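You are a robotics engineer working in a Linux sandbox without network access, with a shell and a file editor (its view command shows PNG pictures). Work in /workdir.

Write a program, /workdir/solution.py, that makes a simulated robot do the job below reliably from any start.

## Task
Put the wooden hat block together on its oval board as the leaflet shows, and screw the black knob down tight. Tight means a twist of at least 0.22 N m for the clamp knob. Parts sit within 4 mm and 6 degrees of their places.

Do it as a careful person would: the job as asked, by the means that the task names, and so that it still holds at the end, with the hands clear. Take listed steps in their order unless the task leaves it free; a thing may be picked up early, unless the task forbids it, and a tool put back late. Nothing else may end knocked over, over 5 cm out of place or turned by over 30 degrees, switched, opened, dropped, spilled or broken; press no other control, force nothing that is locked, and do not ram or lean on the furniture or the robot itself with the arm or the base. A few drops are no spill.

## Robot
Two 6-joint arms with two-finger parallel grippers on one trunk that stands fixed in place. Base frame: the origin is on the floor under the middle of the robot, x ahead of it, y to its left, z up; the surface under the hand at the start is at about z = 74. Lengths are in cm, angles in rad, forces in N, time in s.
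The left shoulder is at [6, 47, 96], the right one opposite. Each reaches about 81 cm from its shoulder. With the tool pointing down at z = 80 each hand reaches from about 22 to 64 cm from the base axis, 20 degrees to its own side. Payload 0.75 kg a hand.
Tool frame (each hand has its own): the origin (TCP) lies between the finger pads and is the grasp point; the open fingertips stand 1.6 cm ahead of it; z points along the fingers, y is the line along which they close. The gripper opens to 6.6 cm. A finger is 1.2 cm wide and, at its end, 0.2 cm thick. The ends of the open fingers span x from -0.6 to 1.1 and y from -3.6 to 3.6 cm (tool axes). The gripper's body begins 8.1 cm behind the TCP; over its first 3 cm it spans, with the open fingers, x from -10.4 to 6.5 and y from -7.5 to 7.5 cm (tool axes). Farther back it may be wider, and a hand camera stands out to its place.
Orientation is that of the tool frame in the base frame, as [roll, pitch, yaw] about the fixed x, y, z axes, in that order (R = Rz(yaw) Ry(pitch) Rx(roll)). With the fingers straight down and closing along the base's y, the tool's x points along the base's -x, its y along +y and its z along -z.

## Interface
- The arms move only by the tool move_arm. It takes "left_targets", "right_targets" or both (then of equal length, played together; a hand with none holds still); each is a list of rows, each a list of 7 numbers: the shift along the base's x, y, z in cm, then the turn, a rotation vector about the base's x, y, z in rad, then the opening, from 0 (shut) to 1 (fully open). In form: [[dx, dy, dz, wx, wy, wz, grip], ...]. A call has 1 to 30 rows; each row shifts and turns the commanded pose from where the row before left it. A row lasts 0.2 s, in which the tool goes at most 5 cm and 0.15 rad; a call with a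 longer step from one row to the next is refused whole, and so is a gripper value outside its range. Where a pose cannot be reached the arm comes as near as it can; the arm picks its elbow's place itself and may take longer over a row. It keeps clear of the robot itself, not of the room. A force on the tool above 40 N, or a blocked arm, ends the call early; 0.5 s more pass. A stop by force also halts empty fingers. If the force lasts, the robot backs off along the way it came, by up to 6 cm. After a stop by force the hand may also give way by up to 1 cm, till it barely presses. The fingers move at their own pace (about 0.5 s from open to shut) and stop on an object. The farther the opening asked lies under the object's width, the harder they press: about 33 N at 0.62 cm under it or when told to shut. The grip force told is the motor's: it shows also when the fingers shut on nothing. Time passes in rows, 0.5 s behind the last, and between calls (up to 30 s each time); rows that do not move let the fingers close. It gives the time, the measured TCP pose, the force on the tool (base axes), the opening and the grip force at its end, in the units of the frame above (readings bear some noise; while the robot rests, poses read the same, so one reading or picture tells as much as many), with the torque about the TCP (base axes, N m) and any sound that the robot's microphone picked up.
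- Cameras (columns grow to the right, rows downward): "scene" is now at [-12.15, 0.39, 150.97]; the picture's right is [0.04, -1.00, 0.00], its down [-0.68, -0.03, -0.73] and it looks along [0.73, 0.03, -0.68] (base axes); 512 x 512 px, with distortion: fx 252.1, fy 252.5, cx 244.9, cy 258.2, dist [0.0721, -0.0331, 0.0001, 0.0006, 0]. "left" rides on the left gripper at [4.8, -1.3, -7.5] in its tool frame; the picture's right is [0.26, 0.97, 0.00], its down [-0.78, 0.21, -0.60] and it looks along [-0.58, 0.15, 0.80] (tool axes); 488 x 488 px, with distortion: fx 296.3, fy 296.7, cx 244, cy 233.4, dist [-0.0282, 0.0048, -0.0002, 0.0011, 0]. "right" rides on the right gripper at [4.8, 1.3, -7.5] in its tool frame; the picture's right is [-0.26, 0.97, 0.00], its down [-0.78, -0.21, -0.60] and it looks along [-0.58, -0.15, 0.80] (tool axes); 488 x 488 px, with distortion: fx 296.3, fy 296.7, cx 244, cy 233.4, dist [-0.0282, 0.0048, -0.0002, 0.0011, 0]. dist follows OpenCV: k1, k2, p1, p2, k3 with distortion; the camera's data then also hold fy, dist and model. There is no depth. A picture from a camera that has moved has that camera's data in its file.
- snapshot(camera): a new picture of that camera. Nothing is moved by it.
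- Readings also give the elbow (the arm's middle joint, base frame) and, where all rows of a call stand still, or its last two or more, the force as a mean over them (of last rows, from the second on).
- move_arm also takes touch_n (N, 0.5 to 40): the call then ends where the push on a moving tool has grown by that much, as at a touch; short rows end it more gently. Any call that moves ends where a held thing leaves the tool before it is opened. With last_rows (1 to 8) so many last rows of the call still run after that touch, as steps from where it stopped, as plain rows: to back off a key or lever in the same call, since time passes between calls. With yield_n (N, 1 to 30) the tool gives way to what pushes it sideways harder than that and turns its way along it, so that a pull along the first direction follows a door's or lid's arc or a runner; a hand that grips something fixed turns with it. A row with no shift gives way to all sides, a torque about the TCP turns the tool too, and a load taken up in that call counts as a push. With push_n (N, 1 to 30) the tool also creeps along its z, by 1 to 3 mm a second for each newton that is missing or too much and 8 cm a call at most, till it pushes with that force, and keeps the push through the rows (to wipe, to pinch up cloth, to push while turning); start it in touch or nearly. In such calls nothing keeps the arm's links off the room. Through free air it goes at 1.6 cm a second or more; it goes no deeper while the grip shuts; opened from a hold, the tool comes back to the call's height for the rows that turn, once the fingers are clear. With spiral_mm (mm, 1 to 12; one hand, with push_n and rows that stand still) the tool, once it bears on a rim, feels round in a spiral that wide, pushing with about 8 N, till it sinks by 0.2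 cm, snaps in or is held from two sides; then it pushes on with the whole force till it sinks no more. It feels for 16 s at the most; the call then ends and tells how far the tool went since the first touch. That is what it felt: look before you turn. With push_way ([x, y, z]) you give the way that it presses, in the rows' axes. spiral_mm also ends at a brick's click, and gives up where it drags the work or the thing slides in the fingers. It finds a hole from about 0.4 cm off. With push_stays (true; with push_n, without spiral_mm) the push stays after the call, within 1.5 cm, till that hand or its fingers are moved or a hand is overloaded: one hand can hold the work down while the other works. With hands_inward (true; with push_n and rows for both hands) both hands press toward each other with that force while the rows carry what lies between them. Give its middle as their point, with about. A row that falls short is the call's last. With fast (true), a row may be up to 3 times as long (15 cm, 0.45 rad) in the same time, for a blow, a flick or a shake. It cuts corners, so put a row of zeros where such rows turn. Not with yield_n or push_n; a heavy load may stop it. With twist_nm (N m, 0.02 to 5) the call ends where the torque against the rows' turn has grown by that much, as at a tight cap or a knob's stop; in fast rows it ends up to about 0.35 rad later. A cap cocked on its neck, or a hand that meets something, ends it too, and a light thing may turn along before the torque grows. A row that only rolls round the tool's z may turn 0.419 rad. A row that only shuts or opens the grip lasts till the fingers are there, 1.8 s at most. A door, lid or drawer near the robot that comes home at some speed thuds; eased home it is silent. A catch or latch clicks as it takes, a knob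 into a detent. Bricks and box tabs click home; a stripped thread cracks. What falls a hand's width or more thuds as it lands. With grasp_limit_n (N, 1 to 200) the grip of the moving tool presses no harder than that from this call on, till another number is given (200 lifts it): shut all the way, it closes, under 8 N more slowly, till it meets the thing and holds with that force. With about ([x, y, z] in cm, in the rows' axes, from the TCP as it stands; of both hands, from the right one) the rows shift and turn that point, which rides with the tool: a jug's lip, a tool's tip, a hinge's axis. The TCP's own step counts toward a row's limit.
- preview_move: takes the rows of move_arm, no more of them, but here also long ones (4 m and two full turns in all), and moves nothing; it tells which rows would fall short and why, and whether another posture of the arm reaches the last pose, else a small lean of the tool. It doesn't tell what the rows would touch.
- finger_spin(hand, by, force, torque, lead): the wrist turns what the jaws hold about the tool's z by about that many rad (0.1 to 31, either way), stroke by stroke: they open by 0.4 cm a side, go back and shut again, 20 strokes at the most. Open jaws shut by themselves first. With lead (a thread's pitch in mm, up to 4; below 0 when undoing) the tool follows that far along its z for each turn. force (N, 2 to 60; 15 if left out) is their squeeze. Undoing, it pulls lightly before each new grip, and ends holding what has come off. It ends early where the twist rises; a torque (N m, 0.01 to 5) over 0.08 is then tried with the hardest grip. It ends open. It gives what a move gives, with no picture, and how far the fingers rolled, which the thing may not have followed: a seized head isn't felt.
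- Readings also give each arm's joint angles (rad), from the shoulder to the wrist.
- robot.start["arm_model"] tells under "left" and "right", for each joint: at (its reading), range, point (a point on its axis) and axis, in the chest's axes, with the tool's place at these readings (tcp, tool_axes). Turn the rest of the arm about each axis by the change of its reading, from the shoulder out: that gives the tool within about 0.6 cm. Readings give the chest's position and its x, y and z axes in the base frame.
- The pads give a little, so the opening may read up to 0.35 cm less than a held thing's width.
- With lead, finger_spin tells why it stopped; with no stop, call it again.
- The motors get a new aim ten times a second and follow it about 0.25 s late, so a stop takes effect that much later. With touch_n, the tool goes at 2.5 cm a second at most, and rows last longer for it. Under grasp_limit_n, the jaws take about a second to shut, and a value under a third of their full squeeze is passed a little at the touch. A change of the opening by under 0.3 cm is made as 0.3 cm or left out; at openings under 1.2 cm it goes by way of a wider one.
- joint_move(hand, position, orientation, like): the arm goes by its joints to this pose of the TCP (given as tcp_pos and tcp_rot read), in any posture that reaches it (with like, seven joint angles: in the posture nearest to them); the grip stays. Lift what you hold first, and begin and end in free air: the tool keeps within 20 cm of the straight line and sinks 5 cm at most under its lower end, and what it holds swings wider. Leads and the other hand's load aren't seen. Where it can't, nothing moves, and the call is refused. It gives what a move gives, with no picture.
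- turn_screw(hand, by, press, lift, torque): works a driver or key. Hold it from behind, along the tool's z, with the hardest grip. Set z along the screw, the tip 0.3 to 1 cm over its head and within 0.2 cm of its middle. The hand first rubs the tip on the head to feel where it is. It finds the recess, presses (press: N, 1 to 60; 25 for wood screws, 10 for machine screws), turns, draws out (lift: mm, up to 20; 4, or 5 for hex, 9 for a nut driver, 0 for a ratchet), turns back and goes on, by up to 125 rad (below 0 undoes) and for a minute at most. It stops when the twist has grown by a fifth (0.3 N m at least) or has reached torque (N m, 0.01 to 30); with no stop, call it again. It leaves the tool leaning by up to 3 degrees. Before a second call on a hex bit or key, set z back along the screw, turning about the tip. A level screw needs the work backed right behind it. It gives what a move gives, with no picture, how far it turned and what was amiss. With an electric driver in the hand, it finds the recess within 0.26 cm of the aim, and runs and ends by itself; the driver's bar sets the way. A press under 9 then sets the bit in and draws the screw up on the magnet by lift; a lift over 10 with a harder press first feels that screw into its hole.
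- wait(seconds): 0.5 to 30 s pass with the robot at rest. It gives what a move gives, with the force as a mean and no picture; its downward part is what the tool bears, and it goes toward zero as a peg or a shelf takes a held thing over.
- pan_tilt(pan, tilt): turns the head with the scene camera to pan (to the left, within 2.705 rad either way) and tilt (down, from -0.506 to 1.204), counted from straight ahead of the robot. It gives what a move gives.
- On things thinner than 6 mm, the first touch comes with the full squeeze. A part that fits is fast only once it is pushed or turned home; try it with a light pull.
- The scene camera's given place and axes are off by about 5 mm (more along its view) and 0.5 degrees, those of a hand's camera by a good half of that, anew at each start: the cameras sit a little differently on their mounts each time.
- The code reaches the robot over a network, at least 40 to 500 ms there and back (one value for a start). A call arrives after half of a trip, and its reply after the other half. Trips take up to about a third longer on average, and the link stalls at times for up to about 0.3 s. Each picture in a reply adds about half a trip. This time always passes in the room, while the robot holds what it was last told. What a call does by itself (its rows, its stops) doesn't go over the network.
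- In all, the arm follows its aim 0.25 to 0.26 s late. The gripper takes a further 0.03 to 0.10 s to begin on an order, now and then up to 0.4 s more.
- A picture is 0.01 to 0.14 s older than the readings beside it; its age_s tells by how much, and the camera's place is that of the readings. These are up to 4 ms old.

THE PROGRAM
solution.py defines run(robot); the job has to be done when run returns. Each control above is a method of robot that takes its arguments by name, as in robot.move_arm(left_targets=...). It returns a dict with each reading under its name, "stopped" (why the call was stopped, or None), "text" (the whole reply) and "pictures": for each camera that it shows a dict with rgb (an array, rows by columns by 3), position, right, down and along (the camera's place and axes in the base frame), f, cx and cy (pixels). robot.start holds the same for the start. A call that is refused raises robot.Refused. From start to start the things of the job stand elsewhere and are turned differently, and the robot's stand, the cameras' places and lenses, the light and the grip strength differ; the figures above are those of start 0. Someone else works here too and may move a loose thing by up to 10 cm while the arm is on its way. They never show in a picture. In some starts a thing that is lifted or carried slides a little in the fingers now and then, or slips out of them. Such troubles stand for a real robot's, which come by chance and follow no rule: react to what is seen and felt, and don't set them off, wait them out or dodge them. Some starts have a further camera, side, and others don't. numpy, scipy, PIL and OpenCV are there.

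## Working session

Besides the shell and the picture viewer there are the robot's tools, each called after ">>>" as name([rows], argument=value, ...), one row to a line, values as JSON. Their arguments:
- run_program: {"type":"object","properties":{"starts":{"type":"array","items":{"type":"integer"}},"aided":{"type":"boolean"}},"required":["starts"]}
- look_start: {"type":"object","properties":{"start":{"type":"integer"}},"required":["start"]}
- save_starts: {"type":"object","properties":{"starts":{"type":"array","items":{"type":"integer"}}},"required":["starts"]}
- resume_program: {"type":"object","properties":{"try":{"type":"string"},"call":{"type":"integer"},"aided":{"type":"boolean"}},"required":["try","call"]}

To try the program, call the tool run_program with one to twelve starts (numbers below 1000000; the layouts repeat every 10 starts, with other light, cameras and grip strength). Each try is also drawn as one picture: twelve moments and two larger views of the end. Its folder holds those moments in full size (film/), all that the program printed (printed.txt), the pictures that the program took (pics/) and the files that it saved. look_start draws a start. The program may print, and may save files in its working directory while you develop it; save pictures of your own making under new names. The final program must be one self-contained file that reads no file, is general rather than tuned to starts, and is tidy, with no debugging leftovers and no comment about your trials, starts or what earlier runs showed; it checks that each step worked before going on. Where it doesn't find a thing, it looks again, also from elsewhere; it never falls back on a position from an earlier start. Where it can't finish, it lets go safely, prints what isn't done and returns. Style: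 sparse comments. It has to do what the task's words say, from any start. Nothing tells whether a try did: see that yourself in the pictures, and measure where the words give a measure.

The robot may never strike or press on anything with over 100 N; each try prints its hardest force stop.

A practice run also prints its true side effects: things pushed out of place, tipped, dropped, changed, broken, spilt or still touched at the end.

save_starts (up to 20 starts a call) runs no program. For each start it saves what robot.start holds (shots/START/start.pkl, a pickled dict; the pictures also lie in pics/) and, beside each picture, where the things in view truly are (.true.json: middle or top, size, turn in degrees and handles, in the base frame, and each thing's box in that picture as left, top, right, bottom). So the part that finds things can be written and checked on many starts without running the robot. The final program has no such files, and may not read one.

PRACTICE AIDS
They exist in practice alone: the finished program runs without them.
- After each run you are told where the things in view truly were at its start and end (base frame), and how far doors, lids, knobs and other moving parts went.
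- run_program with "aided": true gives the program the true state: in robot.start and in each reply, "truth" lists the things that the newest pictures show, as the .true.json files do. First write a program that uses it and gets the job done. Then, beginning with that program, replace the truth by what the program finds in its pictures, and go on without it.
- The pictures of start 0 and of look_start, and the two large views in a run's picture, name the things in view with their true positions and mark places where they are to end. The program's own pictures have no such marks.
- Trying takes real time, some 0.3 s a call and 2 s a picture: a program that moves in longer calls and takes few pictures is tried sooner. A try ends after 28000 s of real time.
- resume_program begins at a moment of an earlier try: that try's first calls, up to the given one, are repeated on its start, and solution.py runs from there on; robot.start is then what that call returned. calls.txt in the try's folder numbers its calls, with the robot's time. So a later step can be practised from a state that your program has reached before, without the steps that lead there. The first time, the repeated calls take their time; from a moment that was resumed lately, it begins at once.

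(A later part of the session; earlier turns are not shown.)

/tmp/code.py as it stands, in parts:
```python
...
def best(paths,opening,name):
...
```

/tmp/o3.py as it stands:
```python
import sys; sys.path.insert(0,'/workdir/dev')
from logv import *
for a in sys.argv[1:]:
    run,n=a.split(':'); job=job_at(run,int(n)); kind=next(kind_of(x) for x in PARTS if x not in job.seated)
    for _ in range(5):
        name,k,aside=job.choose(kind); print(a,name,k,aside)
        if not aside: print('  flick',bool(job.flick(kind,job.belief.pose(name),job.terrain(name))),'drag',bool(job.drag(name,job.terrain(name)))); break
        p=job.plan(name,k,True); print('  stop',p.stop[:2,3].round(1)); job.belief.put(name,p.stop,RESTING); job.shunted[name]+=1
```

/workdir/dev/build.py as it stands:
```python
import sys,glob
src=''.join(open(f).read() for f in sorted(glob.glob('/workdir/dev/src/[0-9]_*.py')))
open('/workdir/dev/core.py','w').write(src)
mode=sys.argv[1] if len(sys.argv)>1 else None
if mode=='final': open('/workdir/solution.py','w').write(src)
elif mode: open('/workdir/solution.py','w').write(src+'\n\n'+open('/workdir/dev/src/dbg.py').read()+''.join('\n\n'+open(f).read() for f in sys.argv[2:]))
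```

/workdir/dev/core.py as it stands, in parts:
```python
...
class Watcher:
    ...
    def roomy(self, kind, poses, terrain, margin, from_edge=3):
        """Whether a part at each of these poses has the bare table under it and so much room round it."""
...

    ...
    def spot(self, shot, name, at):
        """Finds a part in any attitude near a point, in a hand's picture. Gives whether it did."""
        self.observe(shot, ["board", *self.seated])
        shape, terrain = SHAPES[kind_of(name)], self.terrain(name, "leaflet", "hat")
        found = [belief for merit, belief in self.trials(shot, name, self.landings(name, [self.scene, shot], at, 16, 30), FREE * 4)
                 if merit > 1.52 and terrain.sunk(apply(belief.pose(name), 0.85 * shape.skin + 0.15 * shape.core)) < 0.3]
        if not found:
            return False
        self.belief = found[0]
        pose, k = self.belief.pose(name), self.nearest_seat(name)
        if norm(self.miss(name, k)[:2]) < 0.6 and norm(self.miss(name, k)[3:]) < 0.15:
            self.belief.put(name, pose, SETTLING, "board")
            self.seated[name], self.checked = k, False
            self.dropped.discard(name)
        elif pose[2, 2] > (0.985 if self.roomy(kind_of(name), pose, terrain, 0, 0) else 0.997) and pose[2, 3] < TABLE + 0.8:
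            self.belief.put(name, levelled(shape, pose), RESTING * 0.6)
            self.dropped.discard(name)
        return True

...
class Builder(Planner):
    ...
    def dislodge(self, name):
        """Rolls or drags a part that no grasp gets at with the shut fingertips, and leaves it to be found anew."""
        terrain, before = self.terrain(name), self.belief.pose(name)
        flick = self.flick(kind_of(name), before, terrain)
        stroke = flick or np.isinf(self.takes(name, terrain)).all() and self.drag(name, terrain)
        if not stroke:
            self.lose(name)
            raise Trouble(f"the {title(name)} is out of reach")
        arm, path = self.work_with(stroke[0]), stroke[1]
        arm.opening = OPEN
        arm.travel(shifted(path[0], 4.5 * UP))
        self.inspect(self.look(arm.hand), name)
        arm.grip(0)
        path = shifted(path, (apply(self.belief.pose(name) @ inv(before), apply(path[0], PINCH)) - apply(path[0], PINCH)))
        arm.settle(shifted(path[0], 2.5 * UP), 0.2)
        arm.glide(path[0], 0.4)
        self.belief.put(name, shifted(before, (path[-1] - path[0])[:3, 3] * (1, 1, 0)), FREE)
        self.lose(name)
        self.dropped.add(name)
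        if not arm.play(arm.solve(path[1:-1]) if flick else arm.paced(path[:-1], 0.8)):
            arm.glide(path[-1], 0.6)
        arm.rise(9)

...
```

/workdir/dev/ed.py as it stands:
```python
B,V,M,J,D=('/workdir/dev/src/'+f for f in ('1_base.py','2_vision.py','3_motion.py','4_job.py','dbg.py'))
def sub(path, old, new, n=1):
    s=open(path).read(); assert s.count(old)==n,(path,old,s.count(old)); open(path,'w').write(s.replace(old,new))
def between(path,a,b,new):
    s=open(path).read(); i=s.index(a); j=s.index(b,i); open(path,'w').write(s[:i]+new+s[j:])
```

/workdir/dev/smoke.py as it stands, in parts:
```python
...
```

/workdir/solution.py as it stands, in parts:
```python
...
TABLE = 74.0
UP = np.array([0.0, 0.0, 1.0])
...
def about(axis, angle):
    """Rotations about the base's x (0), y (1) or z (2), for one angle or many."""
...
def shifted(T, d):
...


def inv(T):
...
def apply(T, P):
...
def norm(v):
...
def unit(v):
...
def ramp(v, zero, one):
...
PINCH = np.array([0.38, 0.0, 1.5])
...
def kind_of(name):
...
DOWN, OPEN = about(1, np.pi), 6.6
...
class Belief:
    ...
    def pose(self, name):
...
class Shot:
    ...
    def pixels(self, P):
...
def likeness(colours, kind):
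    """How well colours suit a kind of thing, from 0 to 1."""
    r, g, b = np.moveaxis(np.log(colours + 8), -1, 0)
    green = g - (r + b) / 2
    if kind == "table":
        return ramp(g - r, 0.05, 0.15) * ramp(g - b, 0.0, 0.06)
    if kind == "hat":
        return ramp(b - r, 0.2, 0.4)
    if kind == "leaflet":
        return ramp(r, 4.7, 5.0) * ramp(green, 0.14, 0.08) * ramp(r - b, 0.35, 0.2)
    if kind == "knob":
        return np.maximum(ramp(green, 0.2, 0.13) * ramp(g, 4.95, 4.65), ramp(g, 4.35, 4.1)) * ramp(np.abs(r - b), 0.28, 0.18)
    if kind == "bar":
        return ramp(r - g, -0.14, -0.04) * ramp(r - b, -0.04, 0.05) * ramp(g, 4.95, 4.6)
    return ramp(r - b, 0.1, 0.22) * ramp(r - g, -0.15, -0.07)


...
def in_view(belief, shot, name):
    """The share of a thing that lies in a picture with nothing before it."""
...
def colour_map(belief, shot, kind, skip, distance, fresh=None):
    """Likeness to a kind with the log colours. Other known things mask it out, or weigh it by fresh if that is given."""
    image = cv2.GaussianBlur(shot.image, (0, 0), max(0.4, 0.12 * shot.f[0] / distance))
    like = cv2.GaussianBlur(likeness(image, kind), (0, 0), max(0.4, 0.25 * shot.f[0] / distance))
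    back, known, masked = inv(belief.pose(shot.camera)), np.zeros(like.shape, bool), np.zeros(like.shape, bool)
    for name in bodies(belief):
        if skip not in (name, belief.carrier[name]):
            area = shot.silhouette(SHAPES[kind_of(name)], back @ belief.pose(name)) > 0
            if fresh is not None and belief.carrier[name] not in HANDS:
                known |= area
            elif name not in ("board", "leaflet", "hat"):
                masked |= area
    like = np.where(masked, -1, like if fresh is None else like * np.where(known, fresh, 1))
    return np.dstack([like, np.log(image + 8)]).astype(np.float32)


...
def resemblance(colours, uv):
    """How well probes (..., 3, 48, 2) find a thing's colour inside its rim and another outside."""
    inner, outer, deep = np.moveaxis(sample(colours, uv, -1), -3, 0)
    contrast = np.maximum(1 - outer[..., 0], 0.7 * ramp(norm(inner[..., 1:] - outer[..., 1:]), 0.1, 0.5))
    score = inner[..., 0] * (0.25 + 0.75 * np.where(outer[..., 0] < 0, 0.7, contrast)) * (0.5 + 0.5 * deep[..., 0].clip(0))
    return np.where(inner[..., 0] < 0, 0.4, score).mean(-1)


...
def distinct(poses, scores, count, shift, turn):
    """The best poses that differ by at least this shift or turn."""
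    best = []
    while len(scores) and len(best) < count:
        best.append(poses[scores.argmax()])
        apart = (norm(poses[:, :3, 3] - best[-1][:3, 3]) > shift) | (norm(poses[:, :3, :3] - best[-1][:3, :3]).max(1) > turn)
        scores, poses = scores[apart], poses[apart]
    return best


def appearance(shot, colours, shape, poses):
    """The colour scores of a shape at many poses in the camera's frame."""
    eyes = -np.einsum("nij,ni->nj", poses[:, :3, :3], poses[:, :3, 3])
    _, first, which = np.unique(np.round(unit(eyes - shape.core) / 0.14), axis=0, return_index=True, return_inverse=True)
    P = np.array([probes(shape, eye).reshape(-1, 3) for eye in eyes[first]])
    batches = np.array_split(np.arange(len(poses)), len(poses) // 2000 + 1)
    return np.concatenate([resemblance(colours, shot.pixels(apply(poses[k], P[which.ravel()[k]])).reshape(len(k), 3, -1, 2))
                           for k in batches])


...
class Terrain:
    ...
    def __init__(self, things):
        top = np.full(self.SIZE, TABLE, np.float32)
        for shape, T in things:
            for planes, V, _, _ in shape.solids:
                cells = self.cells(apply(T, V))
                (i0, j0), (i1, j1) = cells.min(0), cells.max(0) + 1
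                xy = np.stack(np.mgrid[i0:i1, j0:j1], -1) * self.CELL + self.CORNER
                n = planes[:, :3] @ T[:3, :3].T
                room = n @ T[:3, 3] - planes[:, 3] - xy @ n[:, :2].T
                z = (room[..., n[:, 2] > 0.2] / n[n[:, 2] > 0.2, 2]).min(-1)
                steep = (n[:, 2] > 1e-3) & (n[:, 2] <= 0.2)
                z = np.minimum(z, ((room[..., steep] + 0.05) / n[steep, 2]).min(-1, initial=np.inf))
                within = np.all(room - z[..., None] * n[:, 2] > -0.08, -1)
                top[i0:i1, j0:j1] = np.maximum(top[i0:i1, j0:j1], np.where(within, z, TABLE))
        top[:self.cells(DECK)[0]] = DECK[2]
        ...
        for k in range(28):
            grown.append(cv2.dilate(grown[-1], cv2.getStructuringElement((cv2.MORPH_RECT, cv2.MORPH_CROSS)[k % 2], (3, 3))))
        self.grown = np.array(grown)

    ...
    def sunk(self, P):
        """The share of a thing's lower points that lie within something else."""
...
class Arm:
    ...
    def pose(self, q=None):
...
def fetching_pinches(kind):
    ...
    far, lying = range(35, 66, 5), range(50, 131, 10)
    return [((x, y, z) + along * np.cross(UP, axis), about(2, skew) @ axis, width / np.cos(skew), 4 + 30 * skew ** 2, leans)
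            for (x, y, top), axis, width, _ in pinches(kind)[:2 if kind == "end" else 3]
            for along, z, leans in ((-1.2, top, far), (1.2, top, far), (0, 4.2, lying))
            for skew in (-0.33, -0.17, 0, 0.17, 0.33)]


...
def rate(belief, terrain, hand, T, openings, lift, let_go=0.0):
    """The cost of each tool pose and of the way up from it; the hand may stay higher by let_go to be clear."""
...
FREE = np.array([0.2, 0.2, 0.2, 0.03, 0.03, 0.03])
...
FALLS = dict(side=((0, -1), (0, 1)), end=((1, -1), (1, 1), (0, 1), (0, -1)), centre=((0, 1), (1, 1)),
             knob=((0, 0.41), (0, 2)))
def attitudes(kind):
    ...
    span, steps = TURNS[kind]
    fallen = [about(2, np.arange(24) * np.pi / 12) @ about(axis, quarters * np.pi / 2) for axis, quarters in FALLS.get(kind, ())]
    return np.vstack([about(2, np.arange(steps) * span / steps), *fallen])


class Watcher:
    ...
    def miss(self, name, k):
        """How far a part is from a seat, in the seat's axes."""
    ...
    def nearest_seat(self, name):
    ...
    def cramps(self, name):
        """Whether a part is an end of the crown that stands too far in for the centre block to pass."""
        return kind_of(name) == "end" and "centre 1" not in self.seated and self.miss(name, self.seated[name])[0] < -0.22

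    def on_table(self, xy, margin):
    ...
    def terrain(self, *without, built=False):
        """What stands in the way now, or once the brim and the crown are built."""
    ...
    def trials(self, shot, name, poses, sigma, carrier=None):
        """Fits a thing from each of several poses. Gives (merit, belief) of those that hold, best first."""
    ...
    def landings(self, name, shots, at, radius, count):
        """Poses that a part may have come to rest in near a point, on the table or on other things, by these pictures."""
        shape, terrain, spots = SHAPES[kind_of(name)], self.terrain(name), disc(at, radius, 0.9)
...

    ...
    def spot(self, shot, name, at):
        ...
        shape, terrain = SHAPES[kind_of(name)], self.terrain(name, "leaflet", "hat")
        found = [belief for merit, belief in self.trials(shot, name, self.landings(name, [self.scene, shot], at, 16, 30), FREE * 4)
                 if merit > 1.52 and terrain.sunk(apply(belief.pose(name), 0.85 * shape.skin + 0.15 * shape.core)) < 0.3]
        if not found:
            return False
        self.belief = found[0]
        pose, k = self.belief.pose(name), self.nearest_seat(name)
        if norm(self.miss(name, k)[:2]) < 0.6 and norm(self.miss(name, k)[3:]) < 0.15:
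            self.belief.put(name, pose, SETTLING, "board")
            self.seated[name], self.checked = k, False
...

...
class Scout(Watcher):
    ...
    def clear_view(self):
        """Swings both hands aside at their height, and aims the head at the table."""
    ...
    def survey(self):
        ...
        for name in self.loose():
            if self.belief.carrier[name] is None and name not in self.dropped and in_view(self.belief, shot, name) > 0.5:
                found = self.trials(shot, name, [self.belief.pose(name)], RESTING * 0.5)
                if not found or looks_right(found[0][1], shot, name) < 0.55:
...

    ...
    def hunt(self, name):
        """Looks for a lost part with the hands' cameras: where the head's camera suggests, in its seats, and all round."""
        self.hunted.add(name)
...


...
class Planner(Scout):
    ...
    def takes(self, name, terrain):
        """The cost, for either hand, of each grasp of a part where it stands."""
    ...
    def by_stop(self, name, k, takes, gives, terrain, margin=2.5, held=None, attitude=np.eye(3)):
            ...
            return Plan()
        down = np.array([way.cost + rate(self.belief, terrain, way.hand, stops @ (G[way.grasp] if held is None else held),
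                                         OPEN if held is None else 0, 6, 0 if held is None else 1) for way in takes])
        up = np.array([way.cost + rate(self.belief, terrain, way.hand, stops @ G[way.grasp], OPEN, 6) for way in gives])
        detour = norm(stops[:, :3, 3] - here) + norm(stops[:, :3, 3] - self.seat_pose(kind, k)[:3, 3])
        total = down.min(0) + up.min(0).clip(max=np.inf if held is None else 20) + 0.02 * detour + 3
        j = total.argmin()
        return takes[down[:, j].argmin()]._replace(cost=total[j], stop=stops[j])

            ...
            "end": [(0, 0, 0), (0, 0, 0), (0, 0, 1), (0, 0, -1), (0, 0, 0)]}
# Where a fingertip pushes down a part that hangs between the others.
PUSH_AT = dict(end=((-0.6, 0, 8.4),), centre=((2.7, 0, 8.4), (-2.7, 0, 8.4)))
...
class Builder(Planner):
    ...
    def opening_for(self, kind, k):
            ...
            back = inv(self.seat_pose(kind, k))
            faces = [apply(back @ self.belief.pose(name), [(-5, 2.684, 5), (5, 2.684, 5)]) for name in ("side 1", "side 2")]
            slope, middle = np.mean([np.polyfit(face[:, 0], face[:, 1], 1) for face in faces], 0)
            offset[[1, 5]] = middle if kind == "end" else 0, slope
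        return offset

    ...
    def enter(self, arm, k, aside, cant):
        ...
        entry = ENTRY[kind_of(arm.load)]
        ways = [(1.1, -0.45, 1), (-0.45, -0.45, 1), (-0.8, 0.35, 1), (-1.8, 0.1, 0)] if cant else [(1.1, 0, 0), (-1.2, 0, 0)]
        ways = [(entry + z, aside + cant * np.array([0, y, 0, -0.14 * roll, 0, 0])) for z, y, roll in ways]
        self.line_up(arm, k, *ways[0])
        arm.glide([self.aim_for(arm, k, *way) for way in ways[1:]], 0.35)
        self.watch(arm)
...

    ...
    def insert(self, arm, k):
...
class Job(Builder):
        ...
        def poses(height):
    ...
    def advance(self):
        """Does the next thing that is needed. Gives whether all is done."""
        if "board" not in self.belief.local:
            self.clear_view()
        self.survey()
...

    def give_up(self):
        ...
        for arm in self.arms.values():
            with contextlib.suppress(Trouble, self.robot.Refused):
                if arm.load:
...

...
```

```bash
cd /workdir/dev; cp -r src /tmp/src_before_tidy; cat > /tmp/e1.py <<'E'
import sys; sys.path.insert(0,'/workdir/dev')
from ed import *
sub(V,'''        return np.maximum(ramp(green, 0.2, 0.13) * ramp(g, 4.95, 4.65), ramp(g, 4.35, 4.1)) * ramp(np.abs(r - b), 0.28, 0.18)
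''','''        dark = np.maximum(ramp(green, 0.2, 0.13) * ramp(g, 4.95, 4.65), ramp(g, 4.35, 4.1))
        return dark * ramp(np.abs(r - b), 0.28, 0.18)
''')
sub(V,"Likeness to a kind with the log colours. Other known things mask it out, or weigh it by fresh if that is given.","Likeness to a kind, with the log colours. Other known things mask it out, or weigh it by fresh if given.")
sub(V,'''    score = inner[..., 0] * (0.25 + 0.75 * np.where(outer[..., 0] < 0, 0.7, contrast)) * (0.5 + 0.5 * deep[..., 0].clip(0))
''','''    contrast = np.where(outer[..., 0] < 0, 0.7, contrast)
    score = inner[..., 0] * (0.25 + 0.75 * contrast) * (0.5 + 0.5 * deep[..., 0].clip(0))
''')
sub(V,'''        apart = (norm(poses[:, :3, 3] - best[-1][:3, 3]) > shift) | (norm(poses[:, :3, :3] - best[-1][:3, :3]).max(1) > turn)
''','''        change = poses - best[-1]
        apart = (norm(change[:, :3, 3]) > shift) | (norm(change[:, :3, :3]).max(1) > turn)
''')
sub(V,'''    _, first, which = np.unique(np.round(unit(eyes - shape.core) / 0.14), axis=0, return_index=True, return_inverse=True)
''','''    aspects = np.round(unit(eyes - shape.core) / 0.14)
    _, first, which = np.unique(aspects, axis=0, return_index=True, return_inverse=True)
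''')
sub(V,'''    return np.concatenate([resemblance(colours, shot.pixels(apply(poses[k], P[which.ravel()[k]])).reshape(len(k), 3, -1, 2))
                           for k in batches])
''','''    pixels = (shot.pixels(apply(poses[k], P[which.ravel()[k]])).reshape(len(k), 3, -1, 2) for k in batches)
    return np.concatenate([resemblance(colours, uv) for uv in pixels])
''')
sub(M,'''            grown.append(cv2.dilate(grown[-1], cv2.getStructuringElement((cv2.MORPH_RECT, cv2.MORPH_CROSS)[k % 2], (3, 3))))
''','''            kernel = cv2.getStructuringElement((cv2.MORPH_RECT, cv2.MORPH_CROSS)[k % 2], (3, 3))
            grown.append(cv2.dilate(grown[-1], kernel))
''')
sub(M,'''    return [((x, y, z) + along * np.cross(UP, axis), about(2, skew) @ axis, width / np.cos(skew), 4 + 30 * skew ** 2, leans)
''','''    return [((x, y, z) + along * np.cross(UP, axis), about(2, skew) @ axis, width / np.cos(skew),
             4 + 30 * skew ** 2, leans)
''')
sub(J,'''    fallen = [about(2, np.arange(24) * np.pi / 12) @ about(axis, quarters * np.pi / 2) for axis, quarters in FALLS.get(kind, ())]
''','''    fallen = [about(2, np.arange(24) * np.pi / 12) @ about(axis, quarters * np.pi / 2)
              for axis, quarters in FALLS.get(kind, ())]
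''')
sub(J,'''        return kind_of(name) == "end" and "centre 1" not in self.seated and self.miss(name, self.seated[name])[0] < -0.22
''','''        inward = -self.miss(name, self.seated[name])[0]
        return kind_of(name) == "end" and "centre 1" not in self.seated and inward > 0.22
''')
sub(J,"Poses that a part may have come to rest in near a point, on the table or on other things, by these pictures.","Likely poses of rest of a part near a point, on the table or on other things, by these pictures.")
sub(J,'''        found = [belief for merit, belief in self.trials(shot, name, self.landings(name, [self.scene, shot], at, 16, 30), FREE * 4)
                 if merit > 1.52 and terrain.sunk(apply(belief.pose(name), 0.85 * shape.skin + 0.15 * shape.core)) < 0.3]
''','''        poses, inner = self.landings(name, [self.scene, shot], at, 16, 30), 0.85 * shape.skin + 0.15 * shape.core
        found = [belief for merit, belief in self.trials(shot, name, poses, FREE * 4)
                 if merit > 1.52 and terrain.sunk(apply(belief.pose(name), inner)) < 0.3]
''')
sub(J,'''        pose, k = self.belief.pose(name), self.nearest_seat(name)
        if norm(self.miss''','''        pose, k = self.belief.pose(name), self.nearest_seat(name)
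        upright = pose[2, 2] > (0.985 if self.roomy(kind_of(name), pose, terrain, 0, 0) else 0.997)
        if norm(self.miss''')
sub(J,"elif pose[2, 2] > (0.985 if self.roomy(kind_of(name), pose, terrain, 0, 0) else 0.997) and pose[2, 3] < TABLE + 0.8:","elif upright and pose[2, 3] < TABLE + 0.8:")
sub(J,'''            if self.belief.carrier[name] is None and name not in self.dropped and in_view(self.belief, shot, name) > 0.5:
''','''            standing = self.belief.carrier[name] is None and name not in self.dropped
            if standing and in_view(self.belief, shot, name) > 0.5:
''')
sub(J,"Looks for a lost part with the hands' cameras: where the head's camera suggests, in its seats, and all round.","Looks for a lost part by the hands' cameras: where the head's suggests, in its seats, and all round.")
sub(J,'''        down = np.array([way.cost + rate(self.belief, terrain, way.hand, stops @ (G[way.grasp] if held is None else held),
                                         OPEN if held is None else 0, 6, 0 if held is None else 1) for way in takes])
''','''        if held is None:
            down = [way.cost + rate(self.belief, terrain, way.hand, stops @ G[way.grasp], OPEN, 6) for way in takes]
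        else:
            down = [rate(self.belief, terrain, takes[0].hand, stops @ held, 0, 6, 1)]
''')
sub(J,"total = down.min(0) + up.min(0)","total = np.min(down, 0) + up.min(0)")
sub(J,"takes[down[:, j].argmin()]","takes[np.argmin(down, 0)[j]]")
sub(J,'''            faces = [apply(back @ self.belief.pose(name), [(-5, 2.684, 5), (5, 2.684, 5)]) for name in ("side 1", "side 2")]
''','''            faces = [apply(back @ self.belief.pose(name), [(-5, 2.684, 5), (5, 2.684, 5)])
                     for name in ("side 1", "side 2")]
''')
sub(J,'''        ways = [(1.1, -0.45, 1), (-0.45, -0.45, 1), (-0.8, 0.35, 1), (-1.8, 0.1, 0)] if cant else [(1.1, 0, 0), (-1.2, 0, 0)]
        ways = [(entry + z, aside + cant * np.array([0, y, 0, -0.14 * roll, 0, 0])) for z, y, roll in ways]
''','''        ways = [(entry + z, aside + cant * np.array([0, y, 0, -0.14 * roll, 0, 0]))
                for z, y, roll in (CANTED if cant else STRAIGHT)]
''')
sub(J,'''# Where a fingertip pushes down''','''# Ways into a seat: height over the entry, shift across it, and cant.
STRAIGHT = [(1.1, 0, 0), (-1.2, 0, 0)]
CANTED = [(1.1, -0.45, 1), (-0.45, -0.45, 1), (-0.8, 0.35, 1), (-1.8, 0.1, 0)]
# Where a fingertip pushes down''')
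sub(J,'''        path = shifted(path, (apply(self.belief.pose(name) @ inv(before), apply(path[0], PINCH)) - apply(path[0], PINCH)))
''','''        touch = apply(path[0], PINCH)
        path = shifted(path, apply(self.belief.pose(name) @ inv(before), touch) - touch)
''')
sub(J,"with contextlib.suppress(Trouble, self.robot.Refused):","with contextlib.suppress(Exception):",2)
sub(J,'''        if "board" not in self.belief.local:
            self.clear_view()''','''        if "board" not in self.belief.local:
            self.clear_view()''')
E
python /tmp/e1.py; awk 'length>120 {print FILENAME":"FNR": "$0}' src/[0-9]*.py; python build.py final; python smoke.py 2>&1 | tail -3; OMP_NUM_THREADS=1 python mock.py 0 7 | cut -c1-200; python /tmp/o3.py 031_start16:323; grep -n "#" /workdir/solution.py | grep -v "# -----" | cut -c1-140; wc /workdir/solution.py
```

```text
ok smoke end
[] 
0 robot 700s looks 129 cpu 26s OK ['short 2(41 -19)>(38 -13)', 'side 2(52 -21)>(41 -10)', 'end 2(62 -12)>(38 -7)', 'centre 1(41 -42)>(32 -4)', 'l/41']
7 robot 605s looks 119 cpu 17s OK ['short 1(40 25)>(35 13)', 'side 1(59 32)>(32 13)', 'r/17']
031_start16:323 bar 1 0 True
  stop [52.4 58.1]
031_start16:323 side 1 None False
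  flick True drag True
274:# The leaflet's order, with each kind's place on the board; a pair's second place is half a turn on.
300:DECK = np.array([21.5, 0.0, 81.5])  # the front edge of the robot's deck, with the room that it keeps from it
917:            # Hoisting a load far out reads as a large force, unless it is done in short calls.
1121:# How far above its place a part comes free, and from how high it may be let go.
1132:# Upper edges by which a lying part can be rolled, each with the direction from it along the part's top.
1135:# A fingertip's way from such an edge, back and down, a row each: it presses, flicks the part up, and leaves it.
1162:# Kept clear while the arms are not yet calibrated.
1164:# Kept free round a fallen part when others are put aside.
1167:# Ways to lie once fallen over: the axis of the fall and its angle in quarter turns.
1798:# Pieces go in a little clear of the brim; the crown's are then pressed out against it, to leave room within.
1801:# Tries at a seat: steps along it, steps away from the side that caught, and cant.
1805:# Ways into a seat: height over the entry, shift across it, and cant.
1808:# Where a fingertip pushes down a part that hangs between the others.
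2101:# Readings of the twist include the wrist's friction: what counts as resisting, as tight, and as surely tight.
  2269  13732 113335 /workdir/solution.py
```

>>> run_program(starts=[30,31,32,33,34,35,36,37,38,39,41,47])

```text
start 30: the program ran to its end; ended at 1786 s after 876 calls; force stops 0; side effects: none; picture: runs/060_start30/film.png
truly, at the start (base frame, cm): block board middle [46.6, 10.0, 80.8], turned 170.0 degrees; long brim piece middle [31.6, 38.8, 75.1], turned -90.0 degrees; long brim piece middle [31.0, -21.0, 75.1], turned -87.0 degrees; short brim piece middle [43.1, 38.8, 75.1], turned -174.0 degrees; short brim piece middle [41.2, -19.4, 75.1], turned -177.0 degrees; crown side piece middle [62.1, 47.4, 78.6], turned -94.0 degrees; crown side piece middle [51.6, -20.9, 78.6], turned -75.0 degrees; crown end piece middle [53.5, 31.6, 78.2], turned -132.0 degrees; crown end piece middle [62.4, -12.1, 78.2], turned -25.0 degrees; centre block middle [41.4, -41.5, 78.2], turned 80.0 degrees; dark crease bar middle [49.3, 59.5, 75.0], turned -165.0 degrees; clamp knob middle [44.9, 51.2, 75.0], turned 27.0 degrees
truly, at the end (base frame, cm): block board middle [46.7, 9.9, 80.8], turned 170.0 degrees; long brim piece middle [48.2, 18.6, 76.9], turned 170.0 degrees; long brim piece middle [45.2, 1.3, 76.9], turned -10.0 degrees; short brim piece middle [36.1, 11.8, 76.9], turned 170.0 degrees; short brim piece middle [57.2, 8.1, 76.9], turned -9.0 degrees; crown side piece middle [46.0, 4.8, 80.4], turned -9.0 degrees; crown side piece middle [47.5, 15.1, 80.4], turned 170.0 degrees; crown end piece middle [40.3, 11.3, 80.0], turned 170.0 degrees; crown end piece middle [53.1, 8.7, 80.0], turned -9.0 degrees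; dark crease bar middle [46.7, 9.9, 85.2], turned 171.0 degrees; clamp knob middle [46.7, 9.9, 87.2], turned 94.0 degrees
Taking it up afresh: the crown end piece sits oddly in the fingers.
Taking it up afresh: the crown end piece sits oddly in the fingers.
Taking it up afresh: the centre block left the fingers.
Taking it up afresh: the centre block is not where it was.
The hat block is together, and the knob resisted 0.39 N m.

start 31: the program ran to its end; ended at 1320 s after 653 calls; force stops 0; side effects: none; picture: runs/060_start31/film.png
truly, at the start (base frame, cm): block board middle [45.5, 0.0, 80.8], turned -90.0 degrees; long brim piece middle [31.7, 31.0, 75.1], turned -87.0 degrees; long brim piece middle [31.2, -34.4, 75.1], turned -94.0 degrees; short brim piece middle [42.6, 27.8, 75.1], turned -170.0 degrees; short brim piece middle [43.4, -26.9, 75.1], turned -155.0 degrees; crown side piece middle [60.8, 36.3, 78.6], turned -85.0 degrees; crown side piece middle [73.2, -27.6, 78.6], turned 7.0 degrees; crown end piece middle [64.4, 10.4, 78.2], turned -104.0 degrees; crown end piece middle [57.5, -21.4, 78.2], turned -68.0 degrees; centre block middle [58.0, -32.7, 78.2], turned 151.0 degrees; dark crease bar middle [56.6, 21.3, 75.0], turned 2.0 degrees; clamp knob middle [50.8, 35.7, 75.0], turned -86.0 degrees
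truly, at the end (base frame, cm): block board middle [45.5, -0.3, 80.8], turned -91.0 degrees; long brim piece middle [36.7, -0.1, 76.9], turned -91.0 degrees; long brim piece middle [54.1, -0.4, 76.9], turned 89.0 degrees; short brim piece middle [45.5, 10.4, 76.9], turned 89.0 degrees; short brim piece middle [45.3, -11.0, 76.9], turned -91.0 degrees; crown side piece middle [40.2, -0.2, 80.4], turned -90.0 degrees; crown side piece middle [50.5, -0.2, 80.4], turned 90.0 degrees; crown end piece middle [45.3, 6.4, 80.0], turned 90.0 degrees; crown end piece middle [45.2, -6.9, 80.0], turned -90.0 degrees; dark crease bar middle [45.4, -0.2, 85.2], turned -93.0 degrees; clamp knob middle [45.5, -0.3, 87.2], turned -33.0 degrees
The hat block is together, and the knob resisted 0.53 N m.

start 32: the program ran to its end; ended at 862 s after 432 calls; force stops 0; side effects: none; picture: runs/060_start32/film.png
truly, at the start (base frame, cm): block board middle [42.1, 6.5, 80.8], turned -177.0 degrees; long brim piece middle [30.0, 37.1, 75.1], turned -87.0 degrees; long brim piece middle [30.7, -24.6, 75.1], turned -87.0 degrees; short brim piece middle [41.6, 31.3, 75.1], turned 173.0 degrees; short brim piece middle [41.8, -21.8, 75.1], turned 176.0 degrees; crown side piece middle [57.0, 46.8, 78.6], turned 2.0 degrees; crown side piece middle [51.7, -27.1, 78.6], turned 94.0 degrees; crown end piece middle [54.1, 27.5, 78.2], turned -19.0 degrees; crown end piece middle [70.7, -25.9, 78.2], turned 12.0 degrees; centre block middle [45.2, -44.8, 78.2], turned -38.0 degrees; dark crease bar middle [54.3, 36.6, 75.0], turned 5.0 degrees; clamp knob middle [35.4, 53.5, 75.0], turned 75.0 degrees
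truly, at the end (base frame, cm): block board middle [48.7, 0.7, 80.8], turned 179.0 degrees; long brim piece middle [48.8, 9.5, 76.9], turned 179.0 degrees; long brim piece middle [48.6, -8.0, 76.9], turned 0.0 degrees; short brim piece middle [59.5, 0.6, 76.9], turned -1.0 degrees; short brim piece middle [38.0, 0.7, 76.9], turned 179.0 degrees; crown side piece middle [48.7, 5.9, 80.4], turned -180.0 degrees; crown side piece middle [45.2, -7.6, 82.6], turned 0.0 degrees; crown end piece middle [55.2, 0.4, 80.0], turned 9.0 degrees; crown end piece middle [28.7, -7.1, 78.2], turned -91.0 degrees; centre block middle [45.2, -44.8, 78.2], turned -38.0 degrees; dark crease bar middle [54.3, 36.6, 75.0], turned 5.0 degrees; clamp knob middle [35.4, 53.5, 75.0], turned 75.0 degrees
ide piece left the fingers.
Taking it up afresh: the right arm does not reach.
Taking it up afresh: the right arm does not reach.
Taking it up afresh: the right arm does not reach.
Taking it up afresh: the right arm does not reach.
Taking it up afresh: the right arm does not reach.
Taking it up afresh: the right arm does not reach.
Taking it up afresh: the right arm does not reach.
Taking it up afresh: the right arm does not reach.
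Taking it up afresh: the right arm does not reach.
Taking it up afresh: the right arm does not reach.
Taking it up afresh: the right arm does not reach.
Taking it up afresh: the right arm does not reach.
Taking it up afresh: the right arm does not reach.
Taking it up afresh: the right arm does not reach.
Taking it up afresh: the right arm does not reach.
Taking it up afresh: the right arm does not reach.
Taking it up afresh: the right arm does not reach.
Taking it up afresh: the right arm does not reach.
Taking it up afresh: the right arm does not reach.
Taking it up afresh: the right arm does not reach.
Taking it up afresh: the right arm does not reach.
Taking it up afresh: the right arm does not reach.
Taking it up afresh: the right arm does not reach.
Taking it up afresh: the right arm does not reach.
Taking it up afresh: the right arm does not reach.
Taking it up afresh: the right arm does not reach.
Taking it up afresh: the right arm does not reach.
Taking it up afresh: the right arm does not reach.
Taking it up afresh: the right arm does not reach.
Taking it up afresh: the right arm does not reach.
Taking it up afresh: the right arm does not reach.
Taking it up afresh: the right arm does not reach.
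Taking it up afresh: the right arm does not reach.
Taking it up afresh: the right arm does not reach.
Taking it up afresh: the right arm does not reach.
Taking it up afresh: the right arm does not reach.
Taking it up afresh: the right arm does not reach.
Taking it up afresh: the right arm does not reach.
Taking it up afresh: the right arm does not reach.
Taking it up afresh: the right arm does not reach.
Taking it up afresh: the right arm does not reach.
Taking it up afresh: the right arm does not reach.
Taking it up afresh: the right arm does not reach.
Taking it up afresh: the right arm does not reach.
Not done: a crown side piece is not in its place; a crown end piece is not in its place; a centre block is not in its place; a crease bar is not in its place; a clamp knob is not in its place; the knob is not known to be tight.

start 33: the program ran to its end; ended at 1418 s after 741 calls; force stops 0; side effects: none; picture: runs/060_start33/film.png
truly, at the start (base frame, cm): block board middle [48.7, 4.5, 80.8], turned -91.0 degrees; long brim piece middle [35.3, 40.2, 75.1], turned -88.0 degrees; long brim piece middle [34.3, -28.3, 75.1], turned 99.0 degrees; short brim piece middle [44.9, 32.4, 75.1], turned -179.0 degrees; short brim piece middle [45.6, -21.0, 75.1], turned 176.0 degrees; crown side piece middle [63.0, 34.7, 78.6], turned -79.0 degrees; crown side piece middle [65.3, -30.6, 78.6], turned -150.0 degrees; crown end piece middle [69.6, 20.7, 78.2], turned -83.0 degrees; crown end piece middle [53.7, -17.8, 78.2], turned -90.0 degrees; centre block middle [54.1, -42.8, 78.2], turned 164.0 degrees; dark crease bar middle [53.5, 32.8, 75.0], turned -92.0 degrees; clamp knob middle [43.9, 48.1, 75.0], turned 77.0 degrees
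truly, at the end (base frame, cm): block board middle [48.7, 4.5, 80.8], turned -91.0 degrees; long brim piece middle [57.5, 4.3, 76.9], turned 89.0 degrees; long brim piece middle [40.0, 4.8, 76.9], turned -92.0 degrees; short brim piece middle [48.9, 15.2, 76.9], turned 89.0 degrees; short brim piece middle [48.5, -6.1, 76.9], turned -91.0 degrees; crown side piece middle [54.0, 4.4, 80.4], turned 89.0 degrees; crown side piece middle [43.5, 4.6, 80.4], turned -91.0 degrees; crown end piece middle [49.0, 11.1, 80.0], turned 89.0 degrees; crown end piece middle [48.5, -2.1, 80.0], turned -92.0 degrees; dark crease bar middle [48.7, 4.6, 85.2], turned 89.0 degrees; clamp knob middle [48.7, 4.5, 87.2], turned -98.0 degrees
Taking it up afresh: the short brim piece left the fingers.
The hat block is together, and the knob resisted 0.64 N m.

start 34: the program ran to its end; ended at 1297 s after 607 calls; force stops 0; side effects: none; picture: runs/060_start34/film.png
truly, at the start (base frame, cm): block board middle [45.5, 0.0, 80.8], turned -90.0 degrees; long brim piece middle [31.5, 30.1, 75.1], turned -80.0 degrees; long brim piece middle [30.7, -33.7, 75.1], turned -92.0 degrees; short brim piece middle [48.3, 49.7, 75.1], turned -9.0 degrees; short brim piece middle [45.2, -25.1, 75.1], turned -180.0 degrees; crown side piece middle [59.4, 34.0, 78.6], turned -106.0 degrees; crown side piece middle [61.3, -39.1, 78.6], turned 95.0 degrees; crown end piece middle [58.4, 19.4, 78.2], turned -79.0 degrees; crown end piece middle [59.3, -20.7, 78.2], turned -103.0 degrees; centre block middle [34.6, -50.4, 78.2], turned -20.0 degrees; dark crease bar middle [46.0, 24.2, 75.0], turned -129.0 degrees; clamp knob middle [42.4, 35.6, 75.0], turned -167.0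 degrees
truly, at the end (base frame, cm): block board middle [45.5, 0.0, 80.8], turned -90.0 degrees; long brim piece middle [36.7, 0.0, 76.9], turned -90.0 degrees; long brim piece middle [54.3, 0.0, 76.9], turned 90.0 degrees; short brim piece middle [45.6, 10.6, 76.9], turned 90.0 degrees; short brim piece middle [45.6, -10.6, 76.9], turned -90.0 degrees; crown side piece middle [40.3, -0.1, 80.4], turned -89.0 degrees; crown side piece middle [50.8, -0.1, 80.4], turned 89.0 degrees; crown end piece middle [45.8, 6.5, 80.0], turned 90.0 degrees; crown end piece middle [45.4, -6.5, 80.0], turned -89.0 degrees; centre block middle [45.6, 0.0, 80.0], turned -89.0 degrees; dark crease bar middle [45.5, 0.0, 85.2], turned 89.0 degrees; clamp knob middle [45.5, 0.0, 87.6], turned 36.0 degrees
Taking it up afresh: the crown side piece left the fingers.
Taking it up afresh: the crown end piece left the fingers.
Taking it up afresh: the knob is not on the rod.
Taking it up afresh: the knob is not on the rod.
Taking it up afresh: the knob is not on the rod.
Taking it up afresh: the left arm does not reach.
Taking it up afresh: the left arm does not reach.
Taking it up afresh: the left arm does not reach.
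Taking it up afresh: the left arm does not reach.
Taking it up afresh: the left arm does not reach.
Taking it up afresh: the left arm does not reach.
Taking it up afresh: the left arm does not reach.
Taking it up afresh: the left arm does not reach.
Taking it up afresh: the left arm does not reach.
Taking it up afresh: the left arm does not reach.
Taking it up afresh: the left arm does not reach.
Taking it up afresh: the left arm does not reach.
Taking it up afresh: the left arm does not reach.
Taking it up afresh: the left arm does not reach.
Taking it up afresh: the left arm does not reach.
Taking it up afresh: the left arm does not reach.
Taking it up afresh: the left arm does not reach.
Taking it up afresh: the left arm does not reach.
Taking it up afresh: the left arm does not reach.
Taking it up afresh: the left arm does not reach.
Taking it up afresh: the left arm does not reach.
Taking it up afresh: the left arm does not reach.
Taking it up afresh: the left arm does not reach.
Taking it up afresh: the left arm does not reach.
Taking it up afresh: the left arm does not reach.
Taking it up afresh: the left arm does not reach.
Taking it up afresh: the left arm does not reach.
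Taking it up afresh: the left arm does not reach.
Taking it up afresh: the left arm does not reach.
Taking it up afresh: the left arm does not reach.
Taking it up afresh: the left arm does not reach.
Taking it up afresh: the left arm does not reach.
Taking it up afresh: the left arm does not reach.
Taking it up afresh: the left arm does not reach.
Taking it up afresh: the left arm does not reach.
Taking it up afresh: the left arm does not reach.
Taking it up afresh: the left arm does not reach.
Taking it up afresh: the left arm does not reach.
Taking it up afresh: the left arm does not reach.
Taking it up afresh: the left arm does not reach.
Not done: the knob is not known to be tight.

start 35: the program ran to its end; ended at 1345 s after 731 calls; force stops 0; side effects: none; picture: runs/060_start35/film.png
truly, at the start (base frame, cm): block board middle [49.6, 6.3, 80.8], turned -88.0 degrees; long brim piece middle [33.5, 38.5, 75.1], turned 93.0 degrees; long brim piece middle [34.6, -29.3, 75.1], turned 89.0 degrees; short brim piece middle [43.5, 34.0, 75.1], turned 2.0 degrees; short brim piece middle [45.1, -24.7, 75.1], turned -179.0 degrees; crown side piece middle [64.7, 53.0, 78.6], turned 73.0 degrees; crown side piece middle [59.7, -19.2, 78.6], turned 38.0 degrees; crown end piece middle [66.0, 33.8, 78.2], turned -110.0 degrees; crown end piece middle [69.2, 6.1, 78.2], turned 29.0 degrees; centre block middle [60.8, -36.3, 78.2], turned 25.0 degrees; dark crease bar middle [55.9, 34.3, 75.0], turned -68.0 degrees; clamp knob middle [47.8, 51.2, 75.0], turned 83.0 degrees
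truly, at the end (base frame, cm): block board middle [49.4, 6.5, 80.8], turned -88.0 degrees; long brim piece middle [58.2, 6.8, 76.9], turned 92.0 degrees; long brim piece middle [40.6, 6.2, 76.9], turned -88.0 degrees; short brim piece middle [49.1, 17.2, 76.9], turned 92.0 degrees; short brim piece middle [49.8, -4.1, 76.9], turned -88.0 degrees; crown side piece middle [44.2, 6.3, 80.4], turned -88.0 degrees; crown side piece middle [54.6, 6.7, 80.4], turned 92.0 degrees; crown end piece middle [49.8, -0.1, 80.0], turned -87.0 degrees; crown end piece middle [49.0, 13.1, 80.0], turned 92.0 degrees; centre block middle [49.5, 6.6, 80.0], turned 92.0 degrees; dark crease bar middle [49.4, 6.6, 85.2], turned 91.0 degrees; clamp knob middle [49.4, 6.5, 87.2], turned 21.0 degrees
The hat block is together, and the knob resisted 0.45 N m.

start 36: the program ran to its end; ended at 1173 s after 648 calls; force stops 0; side effects: none; picture: runs/060_start36/film.png
truly, at the start (base frame, cm): block board middle [44.5, 7.6, 80.8], turned -91.0 degrees; long brim piece middle [29.4, 41.7, 75.1], turned -87.0 degrees; long brim piece middle [31.0, -24.6, 75.1], turned -98.0 degrees; short brim piece middle [39.3, 32.7, 75.1], turned -177.0 degrees; short brim piece middle [50.1, -18.7, 75.1], turned 47.0 degrees; crown side piece middle [59.4, 46.2, 78.6], turned -98.0 degrees; crown side piece middle [67.8, -24.9, 78.6], turned -104.0 degrees; crown end piece middle [41.8, 51.7, 78.2], turned 93.0 degrees; crown end piece middle [63.7, 10.7, 78.2], turned -123.0 degrees; centre block middle [46.8, -37.2, 78.2], turned 55.0 degrees; dark crease bar middle [49.3, 40.4, 75.0], turned -104.0 degrees; clamp knob middle [51.7, 27.4, 75.0], turned -144.0 degrees
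truly, at the end (base frame, cm): block board middle [44.5, 7.5, 80.8], turned -91.0 degrees; long brim piece middle [53.3, 7.4, 76.9], turned 89.0 degrees; long brim piece middle [35.7, 7.7, 76.9], turned -91.0 degrees; short brim piece middle [44.6, 18.3, 76.9], turned 89.0 degrees; short brim piece middle [44.2, -3.2, 76.9], turned -91.0 degrees; crown side piece middle [49.7, 7.6, 80.4], turned 90.0 degrees; crown side piece middle [39.4, 7.4, 80.4], turned -91.0 degrees; crown end piece middle [44.7, 14.2, 80.0], turned 89.0 degrees; crown end piece middle [44.4, 0.9, 80.0], turned -90.0 degrees; dark crease bar middle [44.5, 7.5, 85.2], turned 89.0 degrees; clamp knob middle [44.5, 7.5, 87.2], turned -11.0 degrees
The hat block is together, and the knob resisted 0.47 N m.

start 37: the program ran to its end; ended at 1639 s after 855 calls; force stops 0; side effects: none; picture: runs/060_start37/film.png
truly, at the start (base frame, cm): block board middle [48.0, -3.2, 80.8], turned 177.0 degrees; long brim piece middle [29.9, 35.5, 75.1], turned -89.0 degrees; long brim piece middle [31.6, -31.3, 75.1], turned -90.0 degrees; short brim piece middle [39.5, 25.2, 75.1], turned -179.0 degrees; short brim piece middle [56.4, -48.9, 75.1], turned -163.0 degrees; crown side piece middle [59.0, 32.4, 78.6], turned -92.0 degrees; crown side piece middle [68.3, -31.0, 78.6], turned 177.0 degrees; crown end piece middle [53.8, 16.7, 78.2], turned -124.0 degrees; crown end piece middle [42.9, -23.3, 78.2], turned 93.0 degrees; centre block middle [44.4, -40.9, 78.2], turned -130.0 degrees; dark crease bar middle [48.6, 28.5, 75.0], turned -89.0 degrees; clamp knob middle [48.7, 47.4, 75.0], turned 45.0 degrees
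truly, at the end (base frame, cm): block board middle [47.9, -3.4, 80.8], turned 177.0 degrees; long brim piece middle [48.3, 5.4, 76.9], turned 177.0 degrees; long brim piece middle [47.3, -12.1, 76.9], turned -3.0 degrees; short brim piece middle [37.2, -2.8, 76.9], turned 177.0 degrees; short brim piece middle [58.5, -3.9, 76.9], turned -3.0 degrees; crown side piece middle [47.3, -8.5, 80.4], turned -4.0 degrees; crown side piece middle [48.0, 1.8, 80.4], turned 177.0 degrees; crown end piece middle [41.2, -3.0, 80.0], turned 176.0 degrees; crown end piece middle [54.3, -3.8, 80.0], turned -3.0 degrees; centre block middle [47.8, -3.3, 80.0], turned 177.0 degrees; dark crease bar middle [47.8, -3.4, 85.2], turned 176.0 degrees; clamp knob middle [47.9, -3.4, 87.2], turned 140.0 degrees
Taking it up afresh: the long brim piece left the fingers.
Taking it up afresh: the centre block left the fingers.
Taking it up afresh: the centre block does not go in.
Taking it up afresh: the centre block is not where it was.
The hat block is together, and the knob resisted 0.46 N m.

start 38: the program ran to its end; ended at 1360 s after 633 calls; force stops 0; side effects: none; picture: runs/060_start38/film.png
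truly, at the start (base frame, cm): block board middle [42.3, 15.1, 80.8], turned -91.0 degrees; long brim piece middle [30.6, 44.7, 75.1], turned -86.0 degrees; long brim piece middle [31.3, -15.1, 75.1], turned -100.0 degrees; short brim piece middle [40.9, 41.7, 75.1], turned -177.0 degrees; short brim piece middle [51.4, -8.0, 75.1], turned 99.0 degrees; crown side piece middle [61.6, 48.1, 78.6], turned 96.0 degrees; crown side piece middle [55.4, -23.1, 78.6], turned -98.0 degrees; crown end piece middle [61.9, 25.4, 78.2], turned -63.0 degrees; crown end piece middle [75.8, -22.8, 78.2], turned -170.0 degrees; centre block middle [44.7, -27.7, 78.2], turned 56.0 degrees; dark crease bar middle [52.6, 48.4, 75.0], turned -92.0 degrees; clamp knob middle [39.5, 63.9, 75.0], turned -178.0 degrees
truly, at the end (base frame, cm): block board middle [42.3, 15.1, 80.8], turned -91.0 degrees; long brim piece middle [51.1, 15.0, 76.9], turned 89.0 degrees; long brim piece middle [33.6, 15.3, 76.9], turned -91.0 degrees; short brim piece middle [42.2, 4.4, 76.9], turned -91.0 degrees; short brim piece middle [42.5, 25.8, 76.9], turned 89.0 degrees; crown side piece middle [47.6, 15.1, 80.4], turned 89.0 degrees; crown side piece middle [37.2, 15.3, 80.4], turned -91.0 degrees; crown end piece middle [42.3, 8.5, 80.0], turned -91.0 degrees; crown end piece middle [42.6, 21.8, 80.0], turned 89.0 degrees; dark crease bar middle [42.4, 15.1, 85.2], turned -92.0 degrees; clamp knob middle [42.3, 15.1, 87.2], turned 126.0 degrees
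The hat block is together, and the knob resisted 0.56 N m.

start 39: the program ran to its end; ended at 1396 s after 736 calls; force stops 0; side effects: none; picture: runs/060_start39/film.png
truly, at the start (base frame, cm): block board middle [50.5, 15.0, 80.8], turned -90.0 degrees; long brim piece middle [44.9, 60.0, 75.1], turned 167.0 degrees; long brim piece middle [35.6, -21.0, 75.1], turned -97.0 degrees; short brim piece middle [43.8, 40.6, 75.1], turned 178.0 degrees; short brim piece middle [49.5, -28.7, 75.1], turned 167.0 degrees; crown side piece middle [63.6, 49.2, 78.6], turned -105.0 degrees; crown side piece middle [68.2, -27.1, 78.6], turned -160.0 degrees; crown end piece middle [69.7, 32.1, 78.2], turned 10.0 degrees; crown end piece middle [65.4, -5.4, 78.2], turned -59.0 degrees; centre block middle [49.4, -9.3, 78.2], turned 81.0 degrees; dark crease bar middle [53.6, 42.8, 75.0], turned -88.0 degrees; clamp knob middle [32.5, 33.4, 75.0], turned 170.0 degrees
truly, at the end (base frame, cm): block board middle [50.5, 15.0, 80.8], turned -90.0 degrees; long brim piece middle [41.7, 15.0, 76.9], turned -90.0 degrees; long brim piece middle [59.3, 15.0, 76.9], turned 90.0 degrees; short brim piece middle [50.5, 25.7, 76.9], turned 90.0 degrees; short brim piece middle [50.4, 4.3, 76.9], turned -90.0 degrees; crown side piece middle [55.7, 15.0, 80.4], turned 90.0 degrees; crown side piece middle [45.3, 14.9, 80.4], turned -89.0 degrees; crown end piece middle [50.5, 8.4, 80.0], turned -89.0 degrees; crown end piece middle [50.5, 21.7, 80.0], turned 90.0 degrees; dark crease bar middle [50.4, 15.1, 85.2], turned 89.0 degrees; clamp knob middle [50.5, 15.0, 87.2], turned -93.0 degrees
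Taking it up afresh: the crease bar left the fingers.
The hat block is together, and the knob resisted 0.46 N m.

start 41: the program ran to its end; ended at 1435 s after 737 calls; force stops 0; side effects: none; picture: runs/060_start41/film.png
truly, at the start (base frame, cm): block board middle [45.5, 0.0, 80.8], turned -90.0 degrees; long brim piece middle [31.7, 31.0, 75.1], turned -87.0 degrees; long brim piece middle [31.3, -34.4, 75.1], turned -94.0 degrees; short brim piece middle [42.6, 27.8, 75.1], turned -170.0 degrees; short brim piece middle [43.4, -26.9, 75.1], turned -155.0 degrees; crown side piece middle [60.8, 36.3, 78.6], turned -85.0 degrees; crown side piece middle [73.2, -27.6, 78.6], turned 7.0 degrees; crown end piece middle [64.4, 10.4, 78.2], turned -104.0 degrees; crown end piece middle [57.5, -21.4, 78.2], turned -68.0 degrees; centre block middle [58.1, -32.6, 78.2], turned 152.0 degrees; dark crease bar middle [56.6, 21.3, 75.0], turned 2.0 degrees; clamp knob middle [50.8, 35.7, 75.0], turned -86.0 degrees
truly, at the end (base frame, cm): block board middle [45.4, 0.2, 80.8], turned -90.0 degrees; long brim piece middle [36.6, 0.3, 76.9], turned -90.0 degrees; long brim piece middle [54.2, 0.2, 76.9], turned 90.0 degrees; short brim piece middle [45.5, 10.9, 76.9], turned 90.0 degrees; short brim piece middle [45.3, -10.4, 76.9], turned -90.0 degrees; crown side piece middle [40.2, 0.3, 80.4], turned -90.0 degrees; crown side piece middle [50.6, 0.3, 80.4], turned 90.0 degrees; crown end piece middle [45.5, 6.8, 80.0], turned 91.0 degrees; crown end piece middle [45.3, -6.4, 80.0], turned -90.0 degrees; dark crease bar middle [45.3, 0.3, 85.2], turned 93.0 degrees; clamp knob middle [45.4, 0.2, 87.2], turned -63.0 degrees
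Taking it up afresh: the crease bar sits oddly in the fingers.
Taking it up afresh: the crease bar sits oddly in the fingers.
The hat block is together, and the knob resisted 0.49 N m.

start 47: the program ran to its end; ended at 1668 s after 795 calls; force stops 1, the hardest at 40 N; side effects: none; picture: runs/060_start47/film.png
truly, at the start (base frame, cm): block board middle [48.0, -3.2, 80.8], turned 177.0 degrees; long brim piece middle [29.9, 35.5, 75.1], turned -89.0 degrees; long brim piece middle [31.6, -31.3, 75.1], turned -90.0 degrees; short brim piece middle [39.5, 25.2, 75.1], turned -179.0 degrees; short brim piece middle [56.4, -48.9, 75.1], turned -163.0 degrees; crown side piece middle [58.9, 32.4, 78.6], turned -91.0 degrees; crown side piece middle [68.3, -31.0, 78.6], turned 177.0 degrees; crown end piece middle [53.8, 16.7, 78.2], turned -124.0 degrees; crown end piece middle [42.9, -23.3, 78.2], turned 93.0 degrees; centre block middle [44.4, -40.9, 78.2], turned -130.0 degrees; dark crease bar middle [48.6, 28.6, 75.0], turned -89.0 degrees; clamp knob middle [48.7, 47.4, 75.0], turned 45.0 degrees; leaflet middle [76.2, 4.0, 87.3], turned -91.0 degrees
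truly, at the end (base frame, cm): block board middle [47.9, -3.5, 80.8], turned 176.0 degrees; long brim piece middle [48.4, 5.2, 76.9], turned 176.0 degrees; long brim piece middle [47.4, -12.3, 76.9], turned -4.0 degrees; short brim piece middle [37.3, -2.8, 76.9], turned 176.0 degrees; short brim piece middle [58.5, -4.2, 76.9], turned -3.0 degrees; crown side piece middle [47.5, -8.7, 80.4], turned -4.0 degrees; crown side piece middle [48.1, 1.7, 80.4], turned 177.0 degrees; crown end piece middle [41.3, -3.1, 80.0], turned 176.0 degrees; crown end piece middle [54.3, -4.1, 80.0], turned -4.0 degrees; dark crease bar middle [47.9, -3.6, 85.2], turned 175.0 degrees; clamp knob middle [47.9, -3.5, 87.2], turned 81.0 degrees
The hat block is together, and the knob resisted 0.58 N m.
```

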